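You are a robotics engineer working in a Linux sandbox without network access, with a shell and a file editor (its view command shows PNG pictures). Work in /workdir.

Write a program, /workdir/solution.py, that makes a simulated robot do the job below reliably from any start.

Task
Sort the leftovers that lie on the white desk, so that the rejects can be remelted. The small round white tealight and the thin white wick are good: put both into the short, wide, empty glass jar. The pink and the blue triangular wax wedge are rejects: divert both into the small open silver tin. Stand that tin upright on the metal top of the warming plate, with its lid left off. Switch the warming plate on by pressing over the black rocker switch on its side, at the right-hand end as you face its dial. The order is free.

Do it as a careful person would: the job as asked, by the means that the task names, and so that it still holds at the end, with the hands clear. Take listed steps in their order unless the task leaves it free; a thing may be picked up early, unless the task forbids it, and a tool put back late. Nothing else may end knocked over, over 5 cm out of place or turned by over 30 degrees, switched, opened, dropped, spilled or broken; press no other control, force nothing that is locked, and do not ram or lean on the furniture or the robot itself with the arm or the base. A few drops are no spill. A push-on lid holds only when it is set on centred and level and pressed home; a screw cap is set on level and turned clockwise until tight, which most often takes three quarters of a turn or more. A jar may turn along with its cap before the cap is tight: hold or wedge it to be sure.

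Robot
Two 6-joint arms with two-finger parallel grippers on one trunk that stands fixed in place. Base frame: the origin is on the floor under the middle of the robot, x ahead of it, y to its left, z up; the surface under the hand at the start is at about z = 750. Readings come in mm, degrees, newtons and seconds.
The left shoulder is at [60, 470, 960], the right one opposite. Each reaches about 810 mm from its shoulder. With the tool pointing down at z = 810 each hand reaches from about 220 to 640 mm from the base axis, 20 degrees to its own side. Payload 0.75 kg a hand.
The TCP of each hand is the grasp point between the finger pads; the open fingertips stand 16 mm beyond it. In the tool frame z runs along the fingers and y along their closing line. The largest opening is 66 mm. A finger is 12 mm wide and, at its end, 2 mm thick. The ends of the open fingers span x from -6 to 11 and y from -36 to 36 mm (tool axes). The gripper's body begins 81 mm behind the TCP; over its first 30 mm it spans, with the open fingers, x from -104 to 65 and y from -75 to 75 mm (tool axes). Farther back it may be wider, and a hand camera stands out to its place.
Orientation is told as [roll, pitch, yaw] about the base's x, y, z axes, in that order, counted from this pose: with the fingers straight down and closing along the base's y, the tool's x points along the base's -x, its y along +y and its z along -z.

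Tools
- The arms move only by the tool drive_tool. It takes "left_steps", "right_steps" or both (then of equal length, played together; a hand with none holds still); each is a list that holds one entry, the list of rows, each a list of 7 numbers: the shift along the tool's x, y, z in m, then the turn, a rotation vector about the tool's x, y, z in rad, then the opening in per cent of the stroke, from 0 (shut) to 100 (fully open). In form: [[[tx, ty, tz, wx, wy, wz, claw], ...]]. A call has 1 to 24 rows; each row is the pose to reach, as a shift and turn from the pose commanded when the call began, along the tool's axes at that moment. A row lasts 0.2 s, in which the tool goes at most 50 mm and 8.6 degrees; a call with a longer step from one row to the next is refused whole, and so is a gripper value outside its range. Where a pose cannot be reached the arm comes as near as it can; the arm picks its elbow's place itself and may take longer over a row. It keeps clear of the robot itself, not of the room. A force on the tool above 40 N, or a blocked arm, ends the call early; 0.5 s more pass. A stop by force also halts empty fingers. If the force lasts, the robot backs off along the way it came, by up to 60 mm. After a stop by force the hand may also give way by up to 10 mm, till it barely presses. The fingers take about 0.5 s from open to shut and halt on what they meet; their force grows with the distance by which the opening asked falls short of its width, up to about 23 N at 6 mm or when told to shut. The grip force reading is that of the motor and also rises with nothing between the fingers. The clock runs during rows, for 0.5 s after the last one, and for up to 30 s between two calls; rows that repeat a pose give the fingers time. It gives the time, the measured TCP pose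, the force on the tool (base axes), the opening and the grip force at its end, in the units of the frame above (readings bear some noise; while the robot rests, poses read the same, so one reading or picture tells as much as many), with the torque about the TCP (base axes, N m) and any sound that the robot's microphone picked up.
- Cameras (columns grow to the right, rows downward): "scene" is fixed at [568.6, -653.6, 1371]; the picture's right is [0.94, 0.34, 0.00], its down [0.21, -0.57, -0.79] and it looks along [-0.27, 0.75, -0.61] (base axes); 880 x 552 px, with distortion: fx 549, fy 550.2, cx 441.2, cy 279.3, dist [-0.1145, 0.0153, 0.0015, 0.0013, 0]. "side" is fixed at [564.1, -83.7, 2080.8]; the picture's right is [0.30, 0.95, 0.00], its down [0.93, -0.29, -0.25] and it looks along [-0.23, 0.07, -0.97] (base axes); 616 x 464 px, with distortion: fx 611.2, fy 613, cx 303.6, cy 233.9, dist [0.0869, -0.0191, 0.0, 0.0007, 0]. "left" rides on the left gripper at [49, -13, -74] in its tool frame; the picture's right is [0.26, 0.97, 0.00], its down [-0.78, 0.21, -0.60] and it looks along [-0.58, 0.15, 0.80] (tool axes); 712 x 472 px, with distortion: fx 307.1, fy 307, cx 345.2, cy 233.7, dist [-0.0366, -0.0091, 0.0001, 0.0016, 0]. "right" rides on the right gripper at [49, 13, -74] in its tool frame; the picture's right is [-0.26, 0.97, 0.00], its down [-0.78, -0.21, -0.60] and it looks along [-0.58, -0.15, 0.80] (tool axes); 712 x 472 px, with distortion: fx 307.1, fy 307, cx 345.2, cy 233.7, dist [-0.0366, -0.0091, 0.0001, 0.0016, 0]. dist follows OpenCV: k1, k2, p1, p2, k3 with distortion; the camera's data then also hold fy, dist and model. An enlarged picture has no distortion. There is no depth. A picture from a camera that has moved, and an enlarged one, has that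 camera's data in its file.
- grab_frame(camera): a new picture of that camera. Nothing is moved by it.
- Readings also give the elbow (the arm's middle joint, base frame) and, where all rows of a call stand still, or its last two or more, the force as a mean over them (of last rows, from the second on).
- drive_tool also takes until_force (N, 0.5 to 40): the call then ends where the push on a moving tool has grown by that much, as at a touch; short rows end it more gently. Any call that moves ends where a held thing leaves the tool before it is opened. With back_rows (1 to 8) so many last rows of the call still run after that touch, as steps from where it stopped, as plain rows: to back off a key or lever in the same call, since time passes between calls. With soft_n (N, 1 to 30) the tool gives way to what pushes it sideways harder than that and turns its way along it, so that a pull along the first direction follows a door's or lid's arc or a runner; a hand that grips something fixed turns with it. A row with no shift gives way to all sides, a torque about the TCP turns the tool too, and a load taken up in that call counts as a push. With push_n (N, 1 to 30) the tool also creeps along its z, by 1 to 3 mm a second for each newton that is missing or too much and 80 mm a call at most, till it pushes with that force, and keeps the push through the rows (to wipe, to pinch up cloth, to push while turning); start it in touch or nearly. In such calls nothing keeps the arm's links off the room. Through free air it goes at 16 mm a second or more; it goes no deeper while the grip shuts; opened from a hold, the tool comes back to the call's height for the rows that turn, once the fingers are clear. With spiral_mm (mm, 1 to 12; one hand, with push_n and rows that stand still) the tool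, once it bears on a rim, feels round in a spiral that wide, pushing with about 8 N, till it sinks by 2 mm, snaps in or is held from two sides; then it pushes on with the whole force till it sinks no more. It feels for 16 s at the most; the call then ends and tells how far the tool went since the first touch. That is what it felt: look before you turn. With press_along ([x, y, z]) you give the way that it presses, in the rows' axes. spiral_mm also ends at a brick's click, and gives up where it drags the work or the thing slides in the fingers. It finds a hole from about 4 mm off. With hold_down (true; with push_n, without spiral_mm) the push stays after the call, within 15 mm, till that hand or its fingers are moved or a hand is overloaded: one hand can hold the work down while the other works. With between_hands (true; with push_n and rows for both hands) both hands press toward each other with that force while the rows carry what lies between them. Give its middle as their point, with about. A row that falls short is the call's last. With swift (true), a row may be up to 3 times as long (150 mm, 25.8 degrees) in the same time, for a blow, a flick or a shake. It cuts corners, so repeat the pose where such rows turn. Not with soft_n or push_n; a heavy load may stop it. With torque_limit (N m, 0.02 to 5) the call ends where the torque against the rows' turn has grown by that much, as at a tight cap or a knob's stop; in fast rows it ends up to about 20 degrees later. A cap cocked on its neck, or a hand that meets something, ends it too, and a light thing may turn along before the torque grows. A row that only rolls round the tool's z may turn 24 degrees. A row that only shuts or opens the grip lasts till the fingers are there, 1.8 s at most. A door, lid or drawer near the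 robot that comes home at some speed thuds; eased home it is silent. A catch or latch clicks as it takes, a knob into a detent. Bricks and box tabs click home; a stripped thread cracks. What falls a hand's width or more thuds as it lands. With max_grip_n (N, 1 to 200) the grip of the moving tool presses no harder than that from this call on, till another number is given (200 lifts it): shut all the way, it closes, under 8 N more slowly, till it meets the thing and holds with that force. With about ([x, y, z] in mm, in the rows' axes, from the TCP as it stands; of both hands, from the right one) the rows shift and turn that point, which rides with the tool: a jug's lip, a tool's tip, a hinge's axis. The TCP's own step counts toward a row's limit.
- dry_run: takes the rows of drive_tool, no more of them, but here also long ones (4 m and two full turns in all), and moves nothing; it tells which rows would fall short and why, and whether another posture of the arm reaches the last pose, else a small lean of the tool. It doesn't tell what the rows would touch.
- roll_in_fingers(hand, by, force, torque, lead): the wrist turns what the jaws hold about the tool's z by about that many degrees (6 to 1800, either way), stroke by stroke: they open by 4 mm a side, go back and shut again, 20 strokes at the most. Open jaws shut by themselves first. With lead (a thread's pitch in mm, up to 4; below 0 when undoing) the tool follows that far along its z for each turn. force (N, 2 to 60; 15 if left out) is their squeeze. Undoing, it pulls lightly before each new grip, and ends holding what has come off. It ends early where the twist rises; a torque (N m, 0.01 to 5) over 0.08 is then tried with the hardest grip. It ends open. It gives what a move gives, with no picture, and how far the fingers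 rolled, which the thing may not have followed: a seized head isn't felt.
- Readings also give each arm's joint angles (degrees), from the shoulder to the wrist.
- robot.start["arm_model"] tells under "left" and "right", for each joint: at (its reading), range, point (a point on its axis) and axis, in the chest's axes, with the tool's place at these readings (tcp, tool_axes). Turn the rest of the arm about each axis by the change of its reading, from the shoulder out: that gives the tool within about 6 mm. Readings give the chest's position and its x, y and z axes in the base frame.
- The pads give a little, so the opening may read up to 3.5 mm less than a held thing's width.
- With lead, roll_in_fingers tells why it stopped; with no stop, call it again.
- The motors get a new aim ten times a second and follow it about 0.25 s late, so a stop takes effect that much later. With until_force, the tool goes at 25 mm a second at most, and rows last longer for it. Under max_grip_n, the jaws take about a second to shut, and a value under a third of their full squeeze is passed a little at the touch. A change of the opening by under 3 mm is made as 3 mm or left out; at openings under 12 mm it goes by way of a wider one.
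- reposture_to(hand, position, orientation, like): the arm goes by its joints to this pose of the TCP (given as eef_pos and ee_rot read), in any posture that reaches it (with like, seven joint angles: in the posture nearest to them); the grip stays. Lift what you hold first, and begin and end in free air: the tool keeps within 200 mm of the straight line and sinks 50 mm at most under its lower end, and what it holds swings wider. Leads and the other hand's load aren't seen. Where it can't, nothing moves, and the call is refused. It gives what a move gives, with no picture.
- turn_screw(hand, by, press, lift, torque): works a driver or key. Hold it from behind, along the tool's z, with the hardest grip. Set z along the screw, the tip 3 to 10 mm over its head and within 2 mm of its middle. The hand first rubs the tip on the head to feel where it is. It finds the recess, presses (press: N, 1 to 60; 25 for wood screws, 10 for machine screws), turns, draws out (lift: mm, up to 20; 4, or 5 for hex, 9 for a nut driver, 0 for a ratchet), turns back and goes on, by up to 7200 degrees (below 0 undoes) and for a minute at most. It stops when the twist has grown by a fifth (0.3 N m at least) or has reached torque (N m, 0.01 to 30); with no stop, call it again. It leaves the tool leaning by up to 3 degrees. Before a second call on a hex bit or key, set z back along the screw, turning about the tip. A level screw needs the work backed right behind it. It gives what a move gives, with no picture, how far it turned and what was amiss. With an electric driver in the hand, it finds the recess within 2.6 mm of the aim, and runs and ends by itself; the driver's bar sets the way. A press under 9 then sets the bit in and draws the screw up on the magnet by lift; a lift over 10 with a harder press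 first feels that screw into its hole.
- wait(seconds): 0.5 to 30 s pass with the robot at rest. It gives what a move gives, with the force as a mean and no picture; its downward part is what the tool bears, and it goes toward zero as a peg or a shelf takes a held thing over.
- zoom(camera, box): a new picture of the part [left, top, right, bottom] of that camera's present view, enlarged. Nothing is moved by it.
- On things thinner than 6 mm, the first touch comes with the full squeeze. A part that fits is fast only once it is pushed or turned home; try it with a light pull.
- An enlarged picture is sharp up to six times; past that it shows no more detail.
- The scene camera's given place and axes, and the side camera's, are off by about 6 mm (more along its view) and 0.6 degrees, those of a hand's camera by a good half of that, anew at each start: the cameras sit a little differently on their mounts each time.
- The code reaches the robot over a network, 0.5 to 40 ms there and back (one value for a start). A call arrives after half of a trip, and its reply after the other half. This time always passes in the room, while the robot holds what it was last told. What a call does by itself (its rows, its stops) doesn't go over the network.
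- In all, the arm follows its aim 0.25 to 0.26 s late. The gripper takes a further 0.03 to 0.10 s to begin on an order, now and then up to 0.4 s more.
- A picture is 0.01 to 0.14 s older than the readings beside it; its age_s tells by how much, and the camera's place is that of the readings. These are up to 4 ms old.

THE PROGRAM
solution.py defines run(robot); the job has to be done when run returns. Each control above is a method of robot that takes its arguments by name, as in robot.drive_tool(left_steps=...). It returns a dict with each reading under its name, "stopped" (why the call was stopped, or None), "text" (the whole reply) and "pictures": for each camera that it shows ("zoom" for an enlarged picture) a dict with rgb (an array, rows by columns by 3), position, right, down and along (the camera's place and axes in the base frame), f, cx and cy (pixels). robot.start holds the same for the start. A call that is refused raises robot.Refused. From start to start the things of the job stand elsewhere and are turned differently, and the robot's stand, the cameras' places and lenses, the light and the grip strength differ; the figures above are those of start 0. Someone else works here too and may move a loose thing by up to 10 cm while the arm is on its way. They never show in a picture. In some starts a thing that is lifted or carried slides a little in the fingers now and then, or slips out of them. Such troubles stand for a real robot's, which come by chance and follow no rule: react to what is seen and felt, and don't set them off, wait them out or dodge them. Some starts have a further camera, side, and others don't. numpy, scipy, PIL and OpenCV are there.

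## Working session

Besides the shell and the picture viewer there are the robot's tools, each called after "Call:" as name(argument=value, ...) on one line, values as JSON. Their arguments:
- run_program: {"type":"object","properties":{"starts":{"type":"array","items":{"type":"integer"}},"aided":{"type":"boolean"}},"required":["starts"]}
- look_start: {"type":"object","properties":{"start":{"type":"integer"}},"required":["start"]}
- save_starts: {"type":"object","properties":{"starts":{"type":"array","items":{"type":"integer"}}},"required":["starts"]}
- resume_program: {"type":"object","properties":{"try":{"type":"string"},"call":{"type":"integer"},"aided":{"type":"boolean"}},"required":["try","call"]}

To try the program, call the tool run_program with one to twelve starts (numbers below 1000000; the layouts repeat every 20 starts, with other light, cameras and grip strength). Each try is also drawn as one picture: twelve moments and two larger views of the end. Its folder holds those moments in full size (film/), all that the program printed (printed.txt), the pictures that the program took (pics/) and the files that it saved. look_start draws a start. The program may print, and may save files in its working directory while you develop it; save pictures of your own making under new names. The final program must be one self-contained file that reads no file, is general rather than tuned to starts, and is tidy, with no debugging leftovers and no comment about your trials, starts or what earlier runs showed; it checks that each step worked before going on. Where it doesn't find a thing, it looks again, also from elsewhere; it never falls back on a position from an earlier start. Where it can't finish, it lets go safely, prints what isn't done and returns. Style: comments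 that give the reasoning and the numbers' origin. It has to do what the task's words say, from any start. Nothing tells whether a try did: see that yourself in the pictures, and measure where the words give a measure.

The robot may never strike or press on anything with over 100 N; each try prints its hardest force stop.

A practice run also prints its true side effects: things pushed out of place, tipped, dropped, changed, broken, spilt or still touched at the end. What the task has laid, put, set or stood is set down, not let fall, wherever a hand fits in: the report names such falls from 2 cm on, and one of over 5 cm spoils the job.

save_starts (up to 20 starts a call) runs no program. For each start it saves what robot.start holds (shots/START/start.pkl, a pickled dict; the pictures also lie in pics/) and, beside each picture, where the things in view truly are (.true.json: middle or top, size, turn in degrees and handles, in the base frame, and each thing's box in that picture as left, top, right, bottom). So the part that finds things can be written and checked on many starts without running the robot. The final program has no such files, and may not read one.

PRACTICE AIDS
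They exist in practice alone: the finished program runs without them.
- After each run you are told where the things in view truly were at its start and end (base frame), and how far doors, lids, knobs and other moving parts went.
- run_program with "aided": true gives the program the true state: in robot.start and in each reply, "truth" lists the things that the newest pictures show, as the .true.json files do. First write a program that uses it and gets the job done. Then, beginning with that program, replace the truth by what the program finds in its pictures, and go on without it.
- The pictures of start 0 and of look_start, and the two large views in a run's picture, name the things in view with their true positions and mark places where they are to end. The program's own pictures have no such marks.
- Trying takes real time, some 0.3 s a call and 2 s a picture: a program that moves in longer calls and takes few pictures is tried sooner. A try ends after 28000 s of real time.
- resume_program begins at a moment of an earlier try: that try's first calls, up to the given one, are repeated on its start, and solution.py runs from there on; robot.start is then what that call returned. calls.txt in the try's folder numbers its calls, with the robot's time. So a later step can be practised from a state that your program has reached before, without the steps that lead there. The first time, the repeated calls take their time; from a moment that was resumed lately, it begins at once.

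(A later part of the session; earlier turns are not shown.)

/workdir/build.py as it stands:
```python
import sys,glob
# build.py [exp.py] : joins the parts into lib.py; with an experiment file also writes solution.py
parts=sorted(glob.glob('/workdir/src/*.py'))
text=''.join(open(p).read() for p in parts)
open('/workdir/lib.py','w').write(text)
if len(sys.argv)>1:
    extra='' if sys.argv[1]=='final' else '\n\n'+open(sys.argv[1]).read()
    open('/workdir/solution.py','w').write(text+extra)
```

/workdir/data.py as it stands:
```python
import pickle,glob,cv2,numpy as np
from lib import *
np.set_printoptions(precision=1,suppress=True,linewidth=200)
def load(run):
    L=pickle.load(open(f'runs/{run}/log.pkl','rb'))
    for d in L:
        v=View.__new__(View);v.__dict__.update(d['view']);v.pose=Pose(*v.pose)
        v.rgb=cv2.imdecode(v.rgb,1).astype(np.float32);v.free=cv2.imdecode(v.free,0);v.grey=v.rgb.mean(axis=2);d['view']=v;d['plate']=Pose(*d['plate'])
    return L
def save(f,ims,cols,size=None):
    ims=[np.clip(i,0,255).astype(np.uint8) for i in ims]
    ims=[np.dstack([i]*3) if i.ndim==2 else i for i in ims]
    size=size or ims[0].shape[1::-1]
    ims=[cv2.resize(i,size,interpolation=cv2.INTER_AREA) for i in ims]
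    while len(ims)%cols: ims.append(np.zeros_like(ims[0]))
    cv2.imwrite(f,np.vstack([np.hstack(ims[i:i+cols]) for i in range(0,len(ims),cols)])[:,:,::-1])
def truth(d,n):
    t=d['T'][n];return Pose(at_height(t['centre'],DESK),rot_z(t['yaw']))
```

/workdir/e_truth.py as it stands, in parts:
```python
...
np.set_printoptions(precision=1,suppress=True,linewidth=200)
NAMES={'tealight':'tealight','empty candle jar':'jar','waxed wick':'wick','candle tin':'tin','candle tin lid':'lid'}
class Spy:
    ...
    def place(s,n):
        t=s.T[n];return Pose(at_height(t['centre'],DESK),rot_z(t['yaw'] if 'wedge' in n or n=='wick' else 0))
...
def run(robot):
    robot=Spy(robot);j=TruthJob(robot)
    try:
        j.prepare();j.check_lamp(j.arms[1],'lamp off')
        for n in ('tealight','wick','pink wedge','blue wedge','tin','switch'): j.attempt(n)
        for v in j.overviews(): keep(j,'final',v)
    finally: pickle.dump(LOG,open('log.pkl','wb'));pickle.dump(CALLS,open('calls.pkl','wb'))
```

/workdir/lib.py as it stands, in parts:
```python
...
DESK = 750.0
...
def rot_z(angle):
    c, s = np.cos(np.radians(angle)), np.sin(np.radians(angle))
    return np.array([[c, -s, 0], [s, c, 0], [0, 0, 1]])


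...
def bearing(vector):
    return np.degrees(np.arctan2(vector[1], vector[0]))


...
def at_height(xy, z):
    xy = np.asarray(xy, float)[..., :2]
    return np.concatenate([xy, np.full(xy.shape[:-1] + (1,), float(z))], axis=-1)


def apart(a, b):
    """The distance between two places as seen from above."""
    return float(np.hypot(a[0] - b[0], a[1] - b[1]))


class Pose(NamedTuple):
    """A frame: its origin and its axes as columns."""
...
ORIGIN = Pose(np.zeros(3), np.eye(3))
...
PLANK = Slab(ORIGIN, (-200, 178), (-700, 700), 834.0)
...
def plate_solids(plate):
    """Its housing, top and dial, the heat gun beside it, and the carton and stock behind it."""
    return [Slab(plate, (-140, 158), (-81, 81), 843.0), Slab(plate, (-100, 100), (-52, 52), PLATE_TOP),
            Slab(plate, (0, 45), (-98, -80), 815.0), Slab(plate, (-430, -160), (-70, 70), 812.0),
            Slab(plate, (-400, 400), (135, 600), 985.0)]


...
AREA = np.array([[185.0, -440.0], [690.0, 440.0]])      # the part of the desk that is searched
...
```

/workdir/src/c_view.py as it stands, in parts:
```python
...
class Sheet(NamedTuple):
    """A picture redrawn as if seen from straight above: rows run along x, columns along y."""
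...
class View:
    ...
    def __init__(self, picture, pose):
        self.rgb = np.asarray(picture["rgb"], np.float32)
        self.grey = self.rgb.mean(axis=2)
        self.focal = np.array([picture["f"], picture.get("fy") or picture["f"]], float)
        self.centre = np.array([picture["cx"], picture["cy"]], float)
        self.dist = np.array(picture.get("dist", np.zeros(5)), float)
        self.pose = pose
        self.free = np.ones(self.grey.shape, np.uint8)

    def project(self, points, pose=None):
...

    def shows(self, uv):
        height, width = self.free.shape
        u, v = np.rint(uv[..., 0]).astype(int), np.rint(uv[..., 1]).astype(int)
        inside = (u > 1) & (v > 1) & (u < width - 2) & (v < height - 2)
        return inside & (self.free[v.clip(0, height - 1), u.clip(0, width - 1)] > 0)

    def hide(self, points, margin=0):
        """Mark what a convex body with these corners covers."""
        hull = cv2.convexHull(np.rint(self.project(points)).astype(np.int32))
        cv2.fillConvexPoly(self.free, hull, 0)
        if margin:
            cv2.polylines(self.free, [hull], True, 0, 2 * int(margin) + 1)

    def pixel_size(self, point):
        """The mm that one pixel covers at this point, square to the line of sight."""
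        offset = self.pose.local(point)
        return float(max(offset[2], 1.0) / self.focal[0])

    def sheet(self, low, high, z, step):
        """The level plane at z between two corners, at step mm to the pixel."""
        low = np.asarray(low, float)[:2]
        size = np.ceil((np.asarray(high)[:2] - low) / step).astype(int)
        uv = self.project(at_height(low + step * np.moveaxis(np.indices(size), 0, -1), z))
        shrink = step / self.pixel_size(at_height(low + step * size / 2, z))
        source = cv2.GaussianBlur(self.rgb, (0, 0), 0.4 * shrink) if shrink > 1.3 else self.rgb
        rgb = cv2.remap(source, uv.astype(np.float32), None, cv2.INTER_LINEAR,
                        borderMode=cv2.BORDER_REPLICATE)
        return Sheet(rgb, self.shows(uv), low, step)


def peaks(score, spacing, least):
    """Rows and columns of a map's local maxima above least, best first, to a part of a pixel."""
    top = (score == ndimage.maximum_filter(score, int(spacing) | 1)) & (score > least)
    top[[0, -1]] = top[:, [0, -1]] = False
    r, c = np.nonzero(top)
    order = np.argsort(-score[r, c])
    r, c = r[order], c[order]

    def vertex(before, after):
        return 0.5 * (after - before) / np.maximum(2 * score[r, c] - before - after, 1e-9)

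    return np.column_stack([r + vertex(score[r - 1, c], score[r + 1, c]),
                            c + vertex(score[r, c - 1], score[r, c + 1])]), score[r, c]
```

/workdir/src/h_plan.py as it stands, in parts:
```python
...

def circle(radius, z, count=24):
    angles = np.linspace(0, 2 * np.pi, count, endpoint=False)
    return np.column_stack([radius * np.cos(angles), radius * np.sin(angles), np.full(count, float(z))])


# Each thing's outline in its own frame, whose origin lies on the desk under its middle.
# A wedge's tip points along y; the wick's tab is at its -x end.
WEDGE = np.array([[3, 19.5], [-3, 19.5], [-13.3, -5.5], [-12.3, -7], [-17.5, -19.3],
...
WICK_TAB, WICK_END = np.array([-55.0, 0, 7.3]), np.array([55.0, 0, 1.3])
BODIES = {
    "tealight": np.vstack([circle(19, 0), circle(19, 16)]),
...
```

```bash
cd /workdir && python3 - <<'E'
def sub(f,a,b,n=1):
    s=open(f).read();assert a in s,(f,a);open(f,'w').write(s.replace(a,b) if n==0 else s.replace(a,b,n))
f='src/c_view.py'
s=open(f).read()
a=s.index('    def sheet(self');b=s.index('def peaks')
s=s[:a]+'''    def sheet(self, low, high, z, step):
        """The level plane at z between two corners, at step mm to the pixel."""
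        low = np.asarray(low, float)[:2]
        size = np.ceil((np.asarray(high)[:2] - low) / step).astype(int)
        # Every fourth pixel is projected, with a border, and those between are interpolated.
        knots = 4 * np.moveaxis(np.indices(size // 4 + 3), 0, -1) - 2.5
        uv = self.project(at_height(low + step * knots, z)).astype(np.float32)
        uv = cv2.resize(uv, None, fx=4, fy=4)[4:4 + size[0], 4:4 + size[1]]
        shrink = step / self.pixel_size(at_height(low + step * size / 2, z))
        source = cv2.GaussianBlur(self.rgb, (0, 0), 0.4 * min(shrink, 4)) if shrink > 1.3 else self.rgb
        rgb = cv2.remap(source, uv, None, cv2.INTER_LINEAR, borderMode=cv2.BORDER_REPLICATE)
        return Sheet(rgb, cv2.remap(self.free, uv, None, cv2.INTER_NEAREST) > 0, low, step)


'''+s[b:]
s=s.replace('''        self.free = np.ones(self.grey.shape, np.uint8)
''','''        self.free = np.pad(np.ones_like(self.grey[2:-2, 2:-2], np.uint8), 2)
''')
a=s.index('    def shows');b=s.index('    def hide')
s=s[:a]+s[b:]
open(f,'w').write(s)
E
grep -n "shows(" src/*.py; python3 build.py e_truth.py; cat > t_ring.py <<'E'
from data import *
def edge_field(sheet):
    tone=cv2.GaussianBlur(np.log(sheet.rgb+15),(0,0),0.7)
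    gx,gy=(cv2.Sobel(tone,-1,*o,scale=1/(8*sheet.step)) for o in((0,1),(1,0)))
    power=(gx*gx+gy*gy).mean(axis=2);twice=((gx*gx-gy*gy)+2j*gx*gy).mean(axis=2)
    if not sheet.seen.any(): return 0*twice
    floor=3*np.median(power[sheet.seen])+0.008**2
    k=int(2/sheet.step)|1
    return twice/(cv2.dilate(power,np.ones((k,k)))+floor)*sheet.seen
ang=np.linspace(0,2*np.pi,120,endpoint=False);e=np.c_[np.cos(ang),np.sin(ang)]
def resp(s,F,c,rs):
    p=(c[...,None,None,:]+rs[:,None,None]*e-s.corner)/s.step
    i=np.rint(p).astype(int);f=F[i[...,0],i[...,1]];w=s.seen[i[...,0],i[...,1]]
    return (f*np.exp(-2j*ang)).real.sum(-1),w.sum(-1)
RIM={'tealight':([19.],16),'tin':([29.4,33.4],50),'jar':([36.5,39.5],88),'lid':([35.5],11)}
out=[]
Ls=[load(r) for r in('016_start4','016_start8','016_start13','016_start18','013_start1')]
for tags in ('survey','spot'):
  row=[]
  for n,(rs,z) in RIM.items():
    zs=np.arange(0,100,2);R=np.arange(10,45,.5);N=np.zeros((50,70));W=N+1e-9
    for L in Ls:
        for d in L:
            if d['tag'] not in(tags,tags+' '+n) or n not in d['T']: continue
            c=np.array(d['T'][n]['centre'][:2]);v=d['view'];s=v.sheet(c-60,c+60,DESK+z,.5)
            if s.seen.mean()<.3: continue
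            F=edge_field(s);cs=c+np.moveaxis(np.indices((29,29)),0,-1).reshape(-1,2)*.5-7
            c=cs[resp(s,F,cs,np.array(rs))[0].sum(-1).argmax()]
            for k,zz in enumerate(zs[:z//2+4]):
                s=v.sheet(c-50,c+50,DESK+zz,.5);a,w=resp(s,edge_field(s),c,R);N[k]+=a;W[k]+=w
    M=N/W;row.append(cv2.resize(np.clip(M[::-1]*400,0,255),(350,400),interpolation=0))
    p,sc=peaks(np.pad(M,1),5,.2);print(tags,n,[(round(9.5+.5*b,1),round(2*a-2),round(float(x),2)) for (a,b),x in zip(p[:7],sc)])
  out+=row
save('/tmp/a.png',out,4)
E
time python3 t_ring.py
```

```text
survey tealight [(np.float64(19.0), 16, 0.54), (np.float64(23.8), 6, 0.32), (np.float64(22.3), 20, 0.2)]
survey tin [(np.float64(29.6), 50, 0.47), (np.float64(35.0), 40, 0.34), (np.float64(32.5), 50, 0.33), (np.float64(35.3), 4, 0.25), (np.float64(31.4), 6, 0.23), (np.float64(30.7), 34, 0.23), (np.float64(29.2), 36, 0.23)]
survey jar [(np.float64(36.5), 88, 0.47), (np.float64(39.9), 88, 0.46), (np.float64(38.2), 4, 0.39), (np.float64(35.2), 8, 0.3)]
survey lid [(np.float64(35.4), 11, 0.41), (np.float64(33.5), 15, 0.29), (np.float64(37.2), 3, 0.28)]
spot tealight [(np.float64(18.9), 16, 0.57), (np.float64(22.7), 6, 0.36)]
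spot tin [(np.float64(29.5), 50, 0.48), (np.float64(33.3), 47, 0.35), (np.float64(34.5), 41, 0.32), (np.float64(32.0), 32, 0.27), (np.float64(30.0), 34, 0.27), (np.float64(30.7), 13, 0.25), (np.float64(31.4), 6, 0.25)]
spot jar [(np.float64(36.4), 88, 0.5), (np.float64(39.7), 89, 0.47), (np.float64(35.0), 7, 0.33), (np.float64(33.0), 8, 0.31), (np.float64(37.6), 1, 0.27), (np.float64(29.7), 24, 0.21), (np.float64(38.5), 9, 0.21)]
spot lid []
real	1m57.382s
user	1m44.997s
sys	0m11.431s
```

View /tmp/a.png

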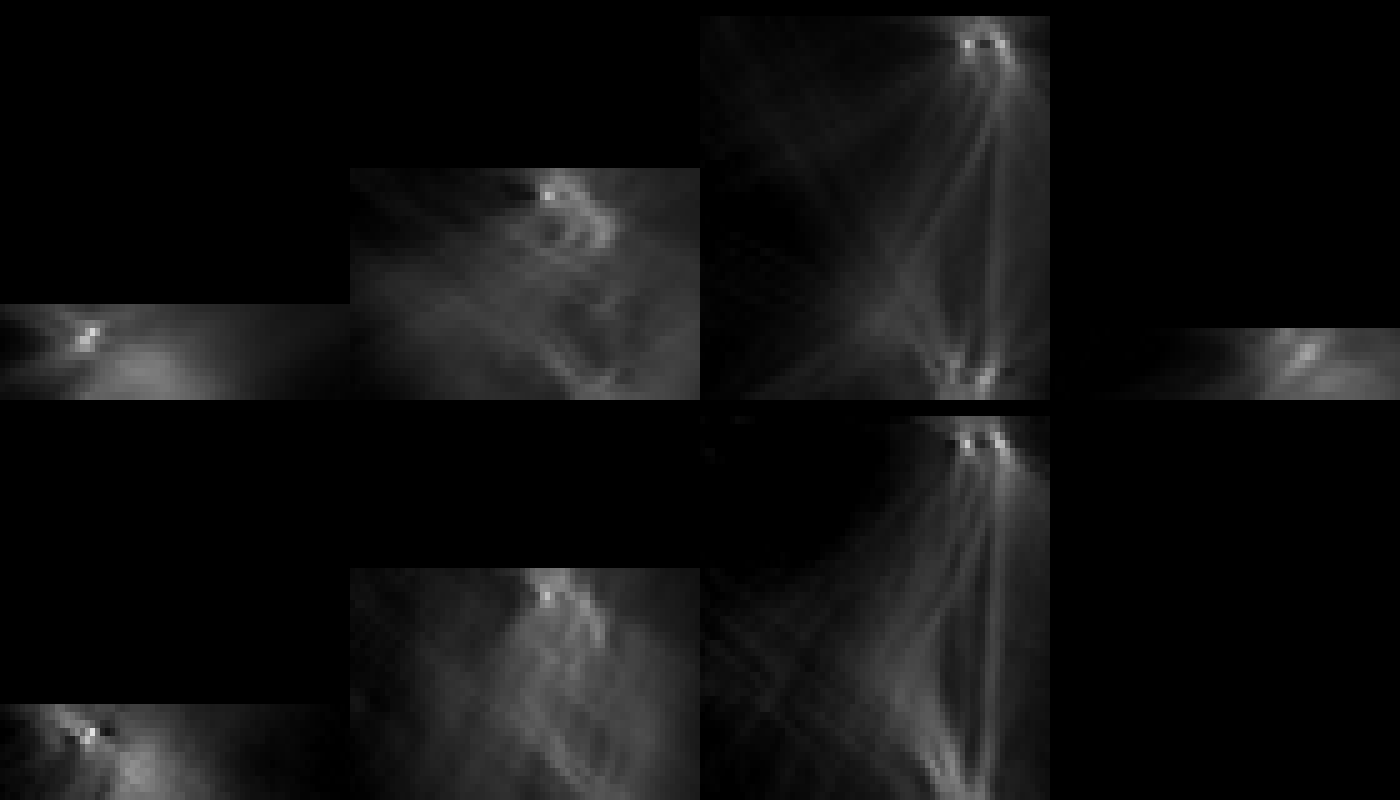

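```bash
cd /workdir && python3 - <<'E'
from data import *
L=load('016_start13');ims=[]
for tag,k in (('spot tealight',0),('spot tealight',1),('spot jar',0),('spot jar',1),('spot wick',0),('spot wick',1),('spot pink wedge',0),('spot pink wedge',1),('spot tin',0),('check pink wedge',0),('check wick',0),('switch',0)):
    D=[d for d in L if d['tag']==tag];ims.append(D[min(k,len(D)-1)]['view'].rgb[:330,90:620])
save('/tmp/a.png',ims,4,(424,264))
E
```

```text
(no output)
```

View /tmp/a.png

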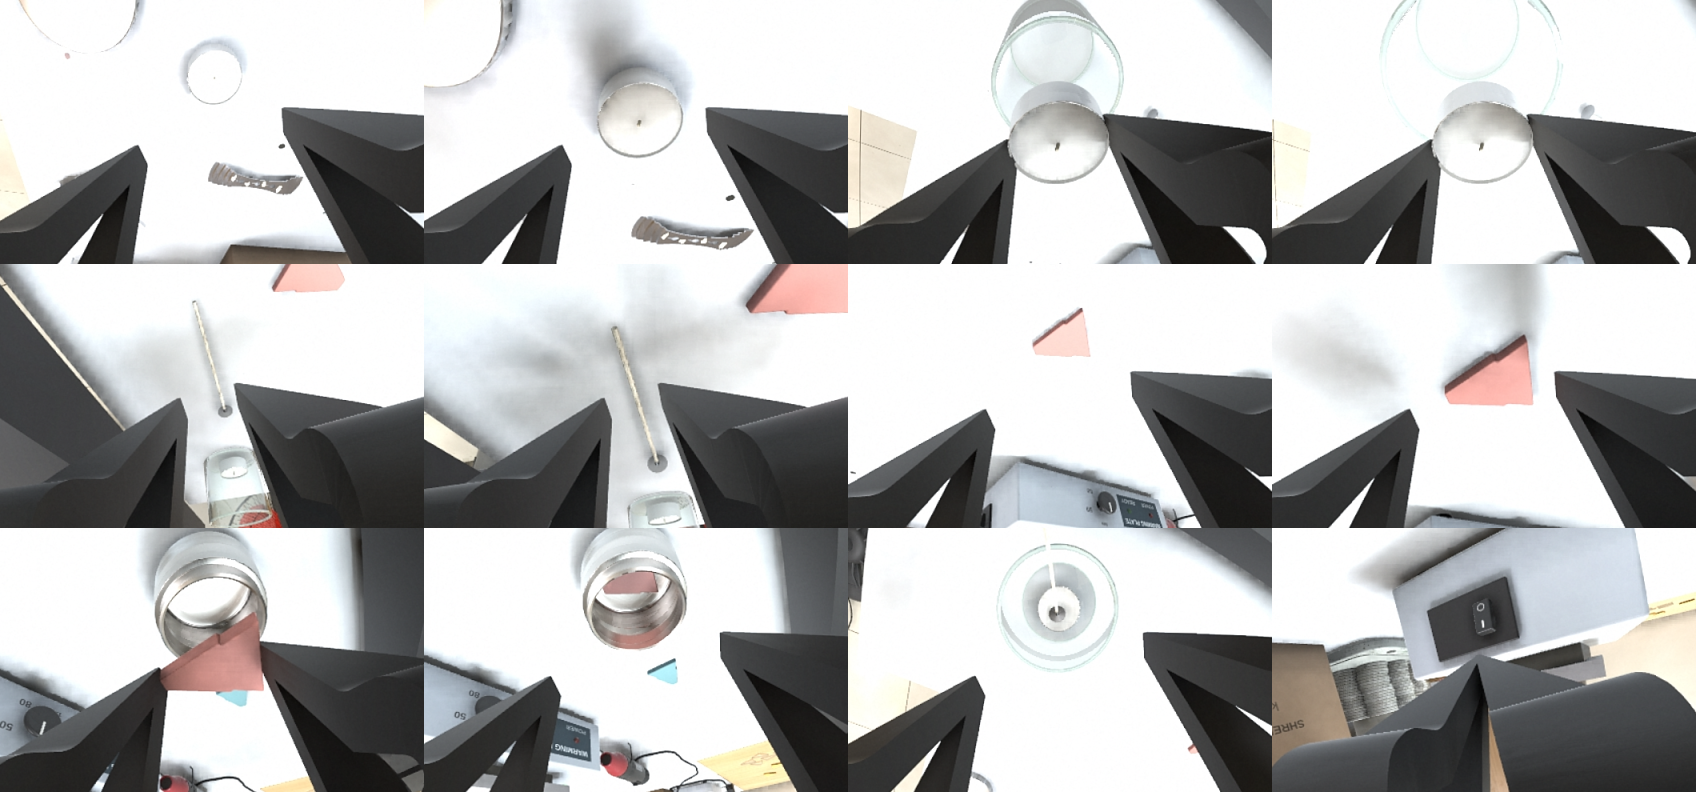

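```bash
cd /workdir && cat > src/g_find.py <<'E'

# ------------------------------------------------------------------------------------------
# Finding things. Every view is redrawn from above at the height of the edge that is sought,
# so one outline fits all cameras, and what lies at another height does not add up.
# ------------------------------------------------------------------------------------------

def circle(radius, z, count=24):
    angles = np.linspace(0, 2 * np.pi, count, endpoint=False)
    return np.column_stack([radius * np.cos(angles), radius * np.sin(angles), np.full(count, float(z))])


# Outlines in each thing's own frame, whose origin lies under its middle where it stands.
# A wedge's tip points along y; the wick's tab is at its -x end.
WEDGE = np.array([[3, 19.5], [-3, 19.5], [-13.3, -5.5], [-12.3, -7], [-17.5, -19.3],
                  [17.5, -19.3], [12.3, -7], [13.3, -5.5]])
WICK_TAB, WICK_END = np.array([-55.0, 0, 7.3]), np.array([55.0, 0, 1.3])
# The round things' sharp edges: the radii at each height.
RINGS = {"tin": {50: (29.5, 32.7), 40: (35.0,)}, "jar": {88: (36.5, 39.8), 4: (38.3,)},
         "lid": {11: (35.4,)}, "tealight": {16: (19.0,)}}


class Sighting(NamedTuple):
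    place: Pose
    score: float


def smooth(image, sigma):
    return cv2.GaussianBlur(np.asarray(image, np.float32), (0, 0), sigma)


def disc(radius):
    return cv2.getStructuringElement(cv2.MORPH_ELLIPSE, (2 * round(radius) + 1,) * 2)


def edge_field(sheet):
    """The sharp edges' directions as cosine and sine of twice the angle, each about 1 strong.

    Glass and metal are darker or lighter than the desk as the light falls, so neither the
    sign nor the size of an edge counts.
    """
    tone = smooth(np.log(sheet.rgb + 15), 0.7)
    dx, dy = (cv2.Sobel(tone, -1, *order, scale=1 / (8 * sheet.step)) for order in ((0, 1), (1, 0)))
    mix = np.full((1, 3), 1 / 3)
    power, cosine, sine = (cv2.transform(part, mix) for part in (dx * dx + dy * dy, dx * dx - dy * dy, 2 * dx * dy))
    grain = 3 * np.median(power[sheet.seen][::7]) + 0.006 ** 2
    gain = sheet.seen / (cv2.dilate(power, disc(1 / sheet.step)) + grain)
    field = np.dstack([cosine * gain, sine * gain]).astype(np.float32)
    # Soft shadows give the same direction over a broad band, which this takes out.
    return (field - smooth(field, 2.5 / sheet.step)) * sheet.seen[..., None]


def stencil(outlines, step):
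    """Closed outlines drawn for correlation: two planes like an edge field's, and their weight."""
    half = int(max(np.abs(outline).max() for outline in outlines) / step) + 5
    planes = np.zeros((2 * half + 1, 2 * half + 1, 3), np.float32)
    for outline in outlines:
        for a, b in zip(outline, np.roll(outline, 1, axis=0)):
            length, twice = np.linalg.norm(b - a), np.radians(2 * bearing(b - a))
            points = np.linspace(a, b, int(3 * length / step) + 2)
            cells = tuple(np.rint(points / step + half).astype(int).T)
            np.add.at(planes, cells, np.array([-np.cos(twice), -np.sin(twice), 1]) * length / len(points))
    return smooth(planes / planes[..., 2].sum(), 0.5 / step)


@functools.lru_cache(maxsize=32)
def ring_stencil(radii, step):
    return stencil([circle(radius, 0, 90)[:, :2] for radius in radii], step) * len(radii)


@functools.lru_cache(maxsize=256)
def wedge_stencil(yaw, step):
    return stencil([WEDGE @ rot_z(yaw)[:2, :2].T], step)


def correlate(image, kernel):
    return cv2.filter2D(np.asarray(image, np.float32), -1, kernel, borderType=cv2.BORDER_CONSTANT)


def match(field, seen, planes):
    """How well an outline fits at each place, and how much of it is seen there."""
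    fit = correlate(field[..., 0], planes[..., 0]) + correlate(field[..., 1], planes[..., 1])
    return fit, correlate(seen, planes[..., 2])


def sheets(views, low, high, z, step):
    """The sheets of those views that show some of this part of the level z."""
    return [sheet for sheet in (view.sheet(low, high, z, step) for view in views) if sheet.seen.mean() > 0.02]


def best_peak(score, low, step, allowed):
    """The place and the score of a map's highest peak among the allowed places."""
    spots, heights = peaks(score, 9 / step, 0.0)
    for xy, height in zip(low[:2] + step * spots, heights):
        if allowed(xy):
            return xy, float(height)
    return low[:2], 0.0


def find_round(name, views, low, high, level, step, allowed):
    total = weight = 0
    for z, radii in RINGS[name].items():
        for sheet in sheets(views, low, high, level + z, step):
            fit, seen = match(edge_field(sheet), sheet.seen, ring_stencil(radii, step))
            # Different cameras disagree by a millimetre or two.
            total = total + (cv2.dilate(fit, disc(1.5 / step)) if len(views) > 1 else fit)
            weight = weight + seen
    if np.isscalar(total):
        return Sighting(ORIGIN, 0.0)
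    # A short arc fits many things, so what is not seen counts a little against.
    count = sum(map(len, RINGS[name].values()))
    xy, score = best_peak(smooth(total / (weight + 0.25 * count), 0.7), low, step, allowed)
    return Sighting(Pose(at_height(xy, level), np.eye(3)), score)


def tints(sheet):
    """Red over green and green over blue as logarithms, counted from the desk's own tint."""
    tone = np.log(smooth(sheet.rgb, 0.7) + 15)
    bright = tone[sheet.seen][::7]
    bright = bright[bright[:, 1] >= np.percentile(bright[:, 1], 60)]
    tone -= np.median(bright, axis=0)
    return tone[..., 0] - tone[..., 1], tone[..., 1] - tone[..., 2]


def wax_colour(name, sheet):
    """0 to 1: how like this wedge's wax each pixel is. Wood is as red as the pink, but yellower."""
    red, yellow = tints(sheet)
    depth = red if name == "pink wedge" else -red
    return np.clip((depth - 1.5 * np.abs(yellow) - 0.03) / 0.1, 0, 1) * (depth < 0.75) * sheet.seen


def find_wedge(name, views, low, high, level, step, allowed):
    """First by its colour, then by its outline."""
    tops = sheets(views, low, high, level + 6, step)
    if not tops:
        return Sighting(ORIGIN, 0.0)
    colour = sum(wax_colour(name, sheet) for sheet in tops) / (sum(sheet.seen for sheet in tops) + 0.1)
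    # A wedge fills a spot of 10 mm radius, but little of what lies round it.
    xy, fill = best_peak(2 * (smooth(colour, 7 / step) - smooth(colour, 21 / step)), low, step, allowed)
    if fill < 0.3:
        return Sighting(ORIGIN, 0.0)
    tops = sheets(views, xy - 38, xy + 38, level + 6, 0.5)
    field, seen = sum(map(edge_field, tops)), sum(sheet.seen.astype(np.float32) for sheet in tops)
    found = []
    for yaw in range(0, 360, 3):
        fit, weight = match(field, seen, wedge_stencil(yaw, 0.5))
        middle, score = best_peak((fit / (weight + 0.25))[52:100, 52:100], xy - 12, 0.5, allowed)
        found.append(Sighting(Pose(at_height(middle, level), rot_z(yaw)), score))
    return max(found, key=lambda sighting: sighting.score)


def thin_lines(sheet):
    """0 to 1: thin things that are yellower or darker than the light ground on both sides."""
    brush = disc(3.5 / sheet.step)
    shade, yellow = np.log(smooth(sheet.rgb[..., 2], 0.7) + 15), sum(tints(sheet))
    ground = cv2.morphologyEx(shade, cv2.MORPH_CLOSE, brush)
    plain = cv2.erode(ground, brush) > np.percentile(shade[sheet.seen][::7], 80) - 0.7
    signs = [ground - shade, cv2.morphologyEx(yellow, cv2.MORPH_TOPHAT, brush)]
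    lines = 0
    for sign, least in zip(signs, (0.04, 0.02)):
        grain = np.median(sign[sheet.seen][::7])
        lines = lines + 0.5 * np.tanh((sign - grain) / (least + 3 * grain))
    return lines * plain * sheet.seen


@functools.lru_cache(maxsize=256)
def wick_stencil(yaw, step):
    """The wick's line; and the same less the bare desk beside it and beyond its ends."""
    half = int(66 / step)
    along, across, _ = np.moveaxis(at_height(step * (np.moveaxis(np.indices((2 * half + 1,) * 2), 0, -1) - half), 0)
                                   @ rot_z(yaw), -1, 0)
    line = np.exp(-0.5 * (across / 1.1) ** 2) * (np.abs(along) < 55)
    beside = np.exp(-0.5 * ((np.abs(across) - 7) / 1.5) ** 2) * (np.abs(along) < 45)
    beyond = np.exp(-0.5 * (across / 1.1) ** 2) * (np.abs(np.abs(along) - 61) < 4)
    return np.dstack([(line - beyond) / line.sum() - beside / beside.sum(), line / line.sum()]).astype(np.float32)


def find_wick(name, views, low, high, level, step, allowed):
    levels = sheets(views, low, high, level + 4.3, step)
    if not levels:
        return Sighting(ORIGIN, 0.0)
    seen = sum(sheet.seen.astype(np.float32) for sheet in levels)
    lines = sum(map(thin_lines, levels)) / np.maximum(seen, 1)
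    found = []
    for yaw in range(0, 180, 2):
        planes = wick_stencil(yaw, step)
        score = correlate(lines, planes[..., 0]) / (0.3 + 0.7 * correlate(seen > 0, planes[..., 1]))
        xy, score = best_peak(score, low, step, allowed)
        found.append(Sighting(Pose(at_height(xy, level), rot_z(yaw)), score))
    return max(found, key=lambda sighting: sighting.score)
E
python3 - <<'E'
s=open('/workdir/src/h_plan.py').read()
a=s.index('def circle');b=s.index('BODIES = {')
s=s[:a]+'# Points on each thing, in its own frame.\n'+s[b:]
open('/workdir/src/h_plan.py','w').write(s)
E
python3 build.py e_truth.py; cat > t_surv.py <<'E'
from data import *
import sys,time
from multiprocessing import Pool
cv2.setNumThreads(1)
def one(run):
    L=load(run);D=[d for d in L if d['tag']=='survey'];V=[d['view'] for d in D];T=D[0];o=run[4:]
    if MODE=='noside': V=V[:5]+V[-8:] if len(V)==18 else V[:3]+V[-8:]
    if MODE=='scene': V=V[:5] if len(V) in(13,18) else V[:3]
    if MODE=='hands': V=V[-8:]
    S=[PLANK]+plate_solids(T['plate']);t=time.time()
    for n in ('tin','jar','lid','tealight','pink wedge','blue wedge','wick'):
        f=find_round if n in RINGS else find_wick if n=='wick' else find_wedge
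        ok=lambda xy:min(s.beside(at_height(xy,0)) for s in S)>10
        p=truth(T,n);a=f(n,V,AREA[0],AREA[1],DESK,1.0,ok);b=f(n,V,AREA[0],AREA[1],DESK,1.0,lambda xy:ok(xy) and apart(xy,p.p)>(25 if n!='wick' else 80))
        dy=(bearing(a.place.R[:,0])-bearing(p.R[:,0])+180)%360-180
        o+=f' | {n[:3]} {apart(a.place.p,p.p):.0f}'+('' if n in RINGS else f' {dy:.0f}°')+f' {a.score:.2f}/{b.score:.2f}'
    return o+f' {time.time()-t:.0f}s'
MODE=sys.argv[1]
with Pool(4) as P: print('\n'.join(P.map(one,sys.argv[2:])))
E
nproc; time python3 t_surv.py all 016_start4 016_start8 016_start13 016_start18 016_start22 013_start0 013_start1 013_start3
```

```text
2
start4 | tin 4 0.16/0.06 | jar 3 0.22/0.05 | lid 4 0.15/0.12 | tea 4 0.20/0.09 | pin 4 -1° 0.15/0.00 | blu 5 -2° 0.17/0.00 | wic 2 -180° 0.59/0.32 228s
start8 | tin 3 0.16/0.05 | jar 1 0.24/0.05 | lid 1 0.17/0.14 | tea 2 0.22/0.09 | pin 2 0° 0.19/0.00 | blu 3 -0° 0.20/0.00 | wic 362 -17° 0.88/0.88 230s
start13 | tin 3 0.18/0.04 | jar 1 0.19/0.05 | lid 5 0.13/0.12 | tea 3 0.19/0.10 | pin 2 -1° 0.22/0.00 | blu 5 1° 0.25/0.00 | wic 2 0° 0.56/0.21 228s
start18 | tin 2 0.16/0.04 | jar 1 0.24/0.05 | lid 2 0.15/0.12 | tea 1 0.23/0.10 | pin 1 -1° 0.25/0.00 | blu 2 0° 0.22/0.00 | wic 1 -178° 0.71/0.24 232s
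start22 | tin 4 0.15/0.05 | jar 4 0.25/0.05 | lid 4 0.18/0.14 | tea 4 0.20/0.12 | pin 4 -0° 0.21/0.00 | blu 4 1° 0.18/0.00 | wic 466 91° 0.75/0.75 214s
start0 | tin 5 0.15/0.05 | jar 3 0.17/0.05 | lid 4 0.15/0.12 | tea 2 0.21/0.08 | pin 4 2° 0.22/0.00 | blu 5 1° 0.21/0.00 | wic 4 1° 0.62/0.23 198s
start1 | tin 6 0.17/0.05 | jar 8 0.21/0.05 | lid 9 0.15/0.13 | tea 7 0.19/0.11 | pin 6 -0° 0.19/0.00 | blu 5 -2° 0.21/0.00 | wic 8 -178° 0.66/0.23 196s
start3 | tin 3 0.16/0.05 | jar 2 0.20/0.06 | lid 4 0.17/0.12 | tea 5 0.21/0.10 | pin 4 1° 0.23/0.00 | blu 5 1° 0.24/0.00 | wic 3 -1° 0.65/0.38 196s
real	7m41.241s
user	13m4.875s
sys	1m32.413s
```

```bash
cd /workdir && cat > t_p.py <<'E'
from data import *
import time
L=load('016_start8');V=[d['view'] for d in L if d['tag']=='survey']
v=V[1]
def T(n,f):
    t=time.process_time();r=f();print(n,'%.3f'%(time.process_time()-t));return r
s=T('sheet',lambda:v.sheet(AREA[0],AREA[1],755,1.));print([round(x.sheet(AREA[0],AREA[1],755,5.).seen.mean(),2) for x in V])
F=T('field',lambda:edge_field(s));T('match',lambda:match(F,s.seen,ring_stencil((29.5,32.7),1.)));T('wax',lambda:wax_colour('pink wedge',s));T('thin',lambda:thin_lines(s))
T('wst',lambda:wick_stencil(10,1.));T('corr',lambda:correlate(F[...,0],wick_stencil(10,1.)[...,0]));T('peaks',lambda:peaks(F[...,0],9,0));T('wedge',lambda:wedge_stencil(9,.5))
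ims=[]
for r in('016_start8','016_start22'):
    L=load(r);V=[d['view'] for d in L if d['tag']=='survey'];S=sheets(V,AREA[0],AREA[1],754.3,1.);seen=sum(s.seen*1. for s in S)
    ims+=[(sum(map(thin_lines,S))/np.maximum(seen,1)*400)[::-1,::-1],(sum(s.rgb*s.seen[...,None] for s in S)/np.maximum(seen,1)[...,None])[::-1,::-1]]
save('/tmp/a.png',ims,2,(792,454))
E
python3 t_p.py
```

```text
sheet 0.084
[np.float64(0.24), np.float64(0.22), np.float64(0.21), np.float64(0.47), np.float64(0.28), np.float64(0.25), np.float64(0.26), np.float64(0.23), np.float64(0.29), np.float64(0.29), np.float64(0.51), np.float64(0.38), np.float64(0.56), np.float64(0.67), np.float64(0.52), np.float64(0.37), np.float64(0.29), np.float64(0.6)]
field 0.108
match 0.203
wax 0.039
thin 0.092
wst 0.004
corr 0.060
peaks 0.020
wedge 0.003
```

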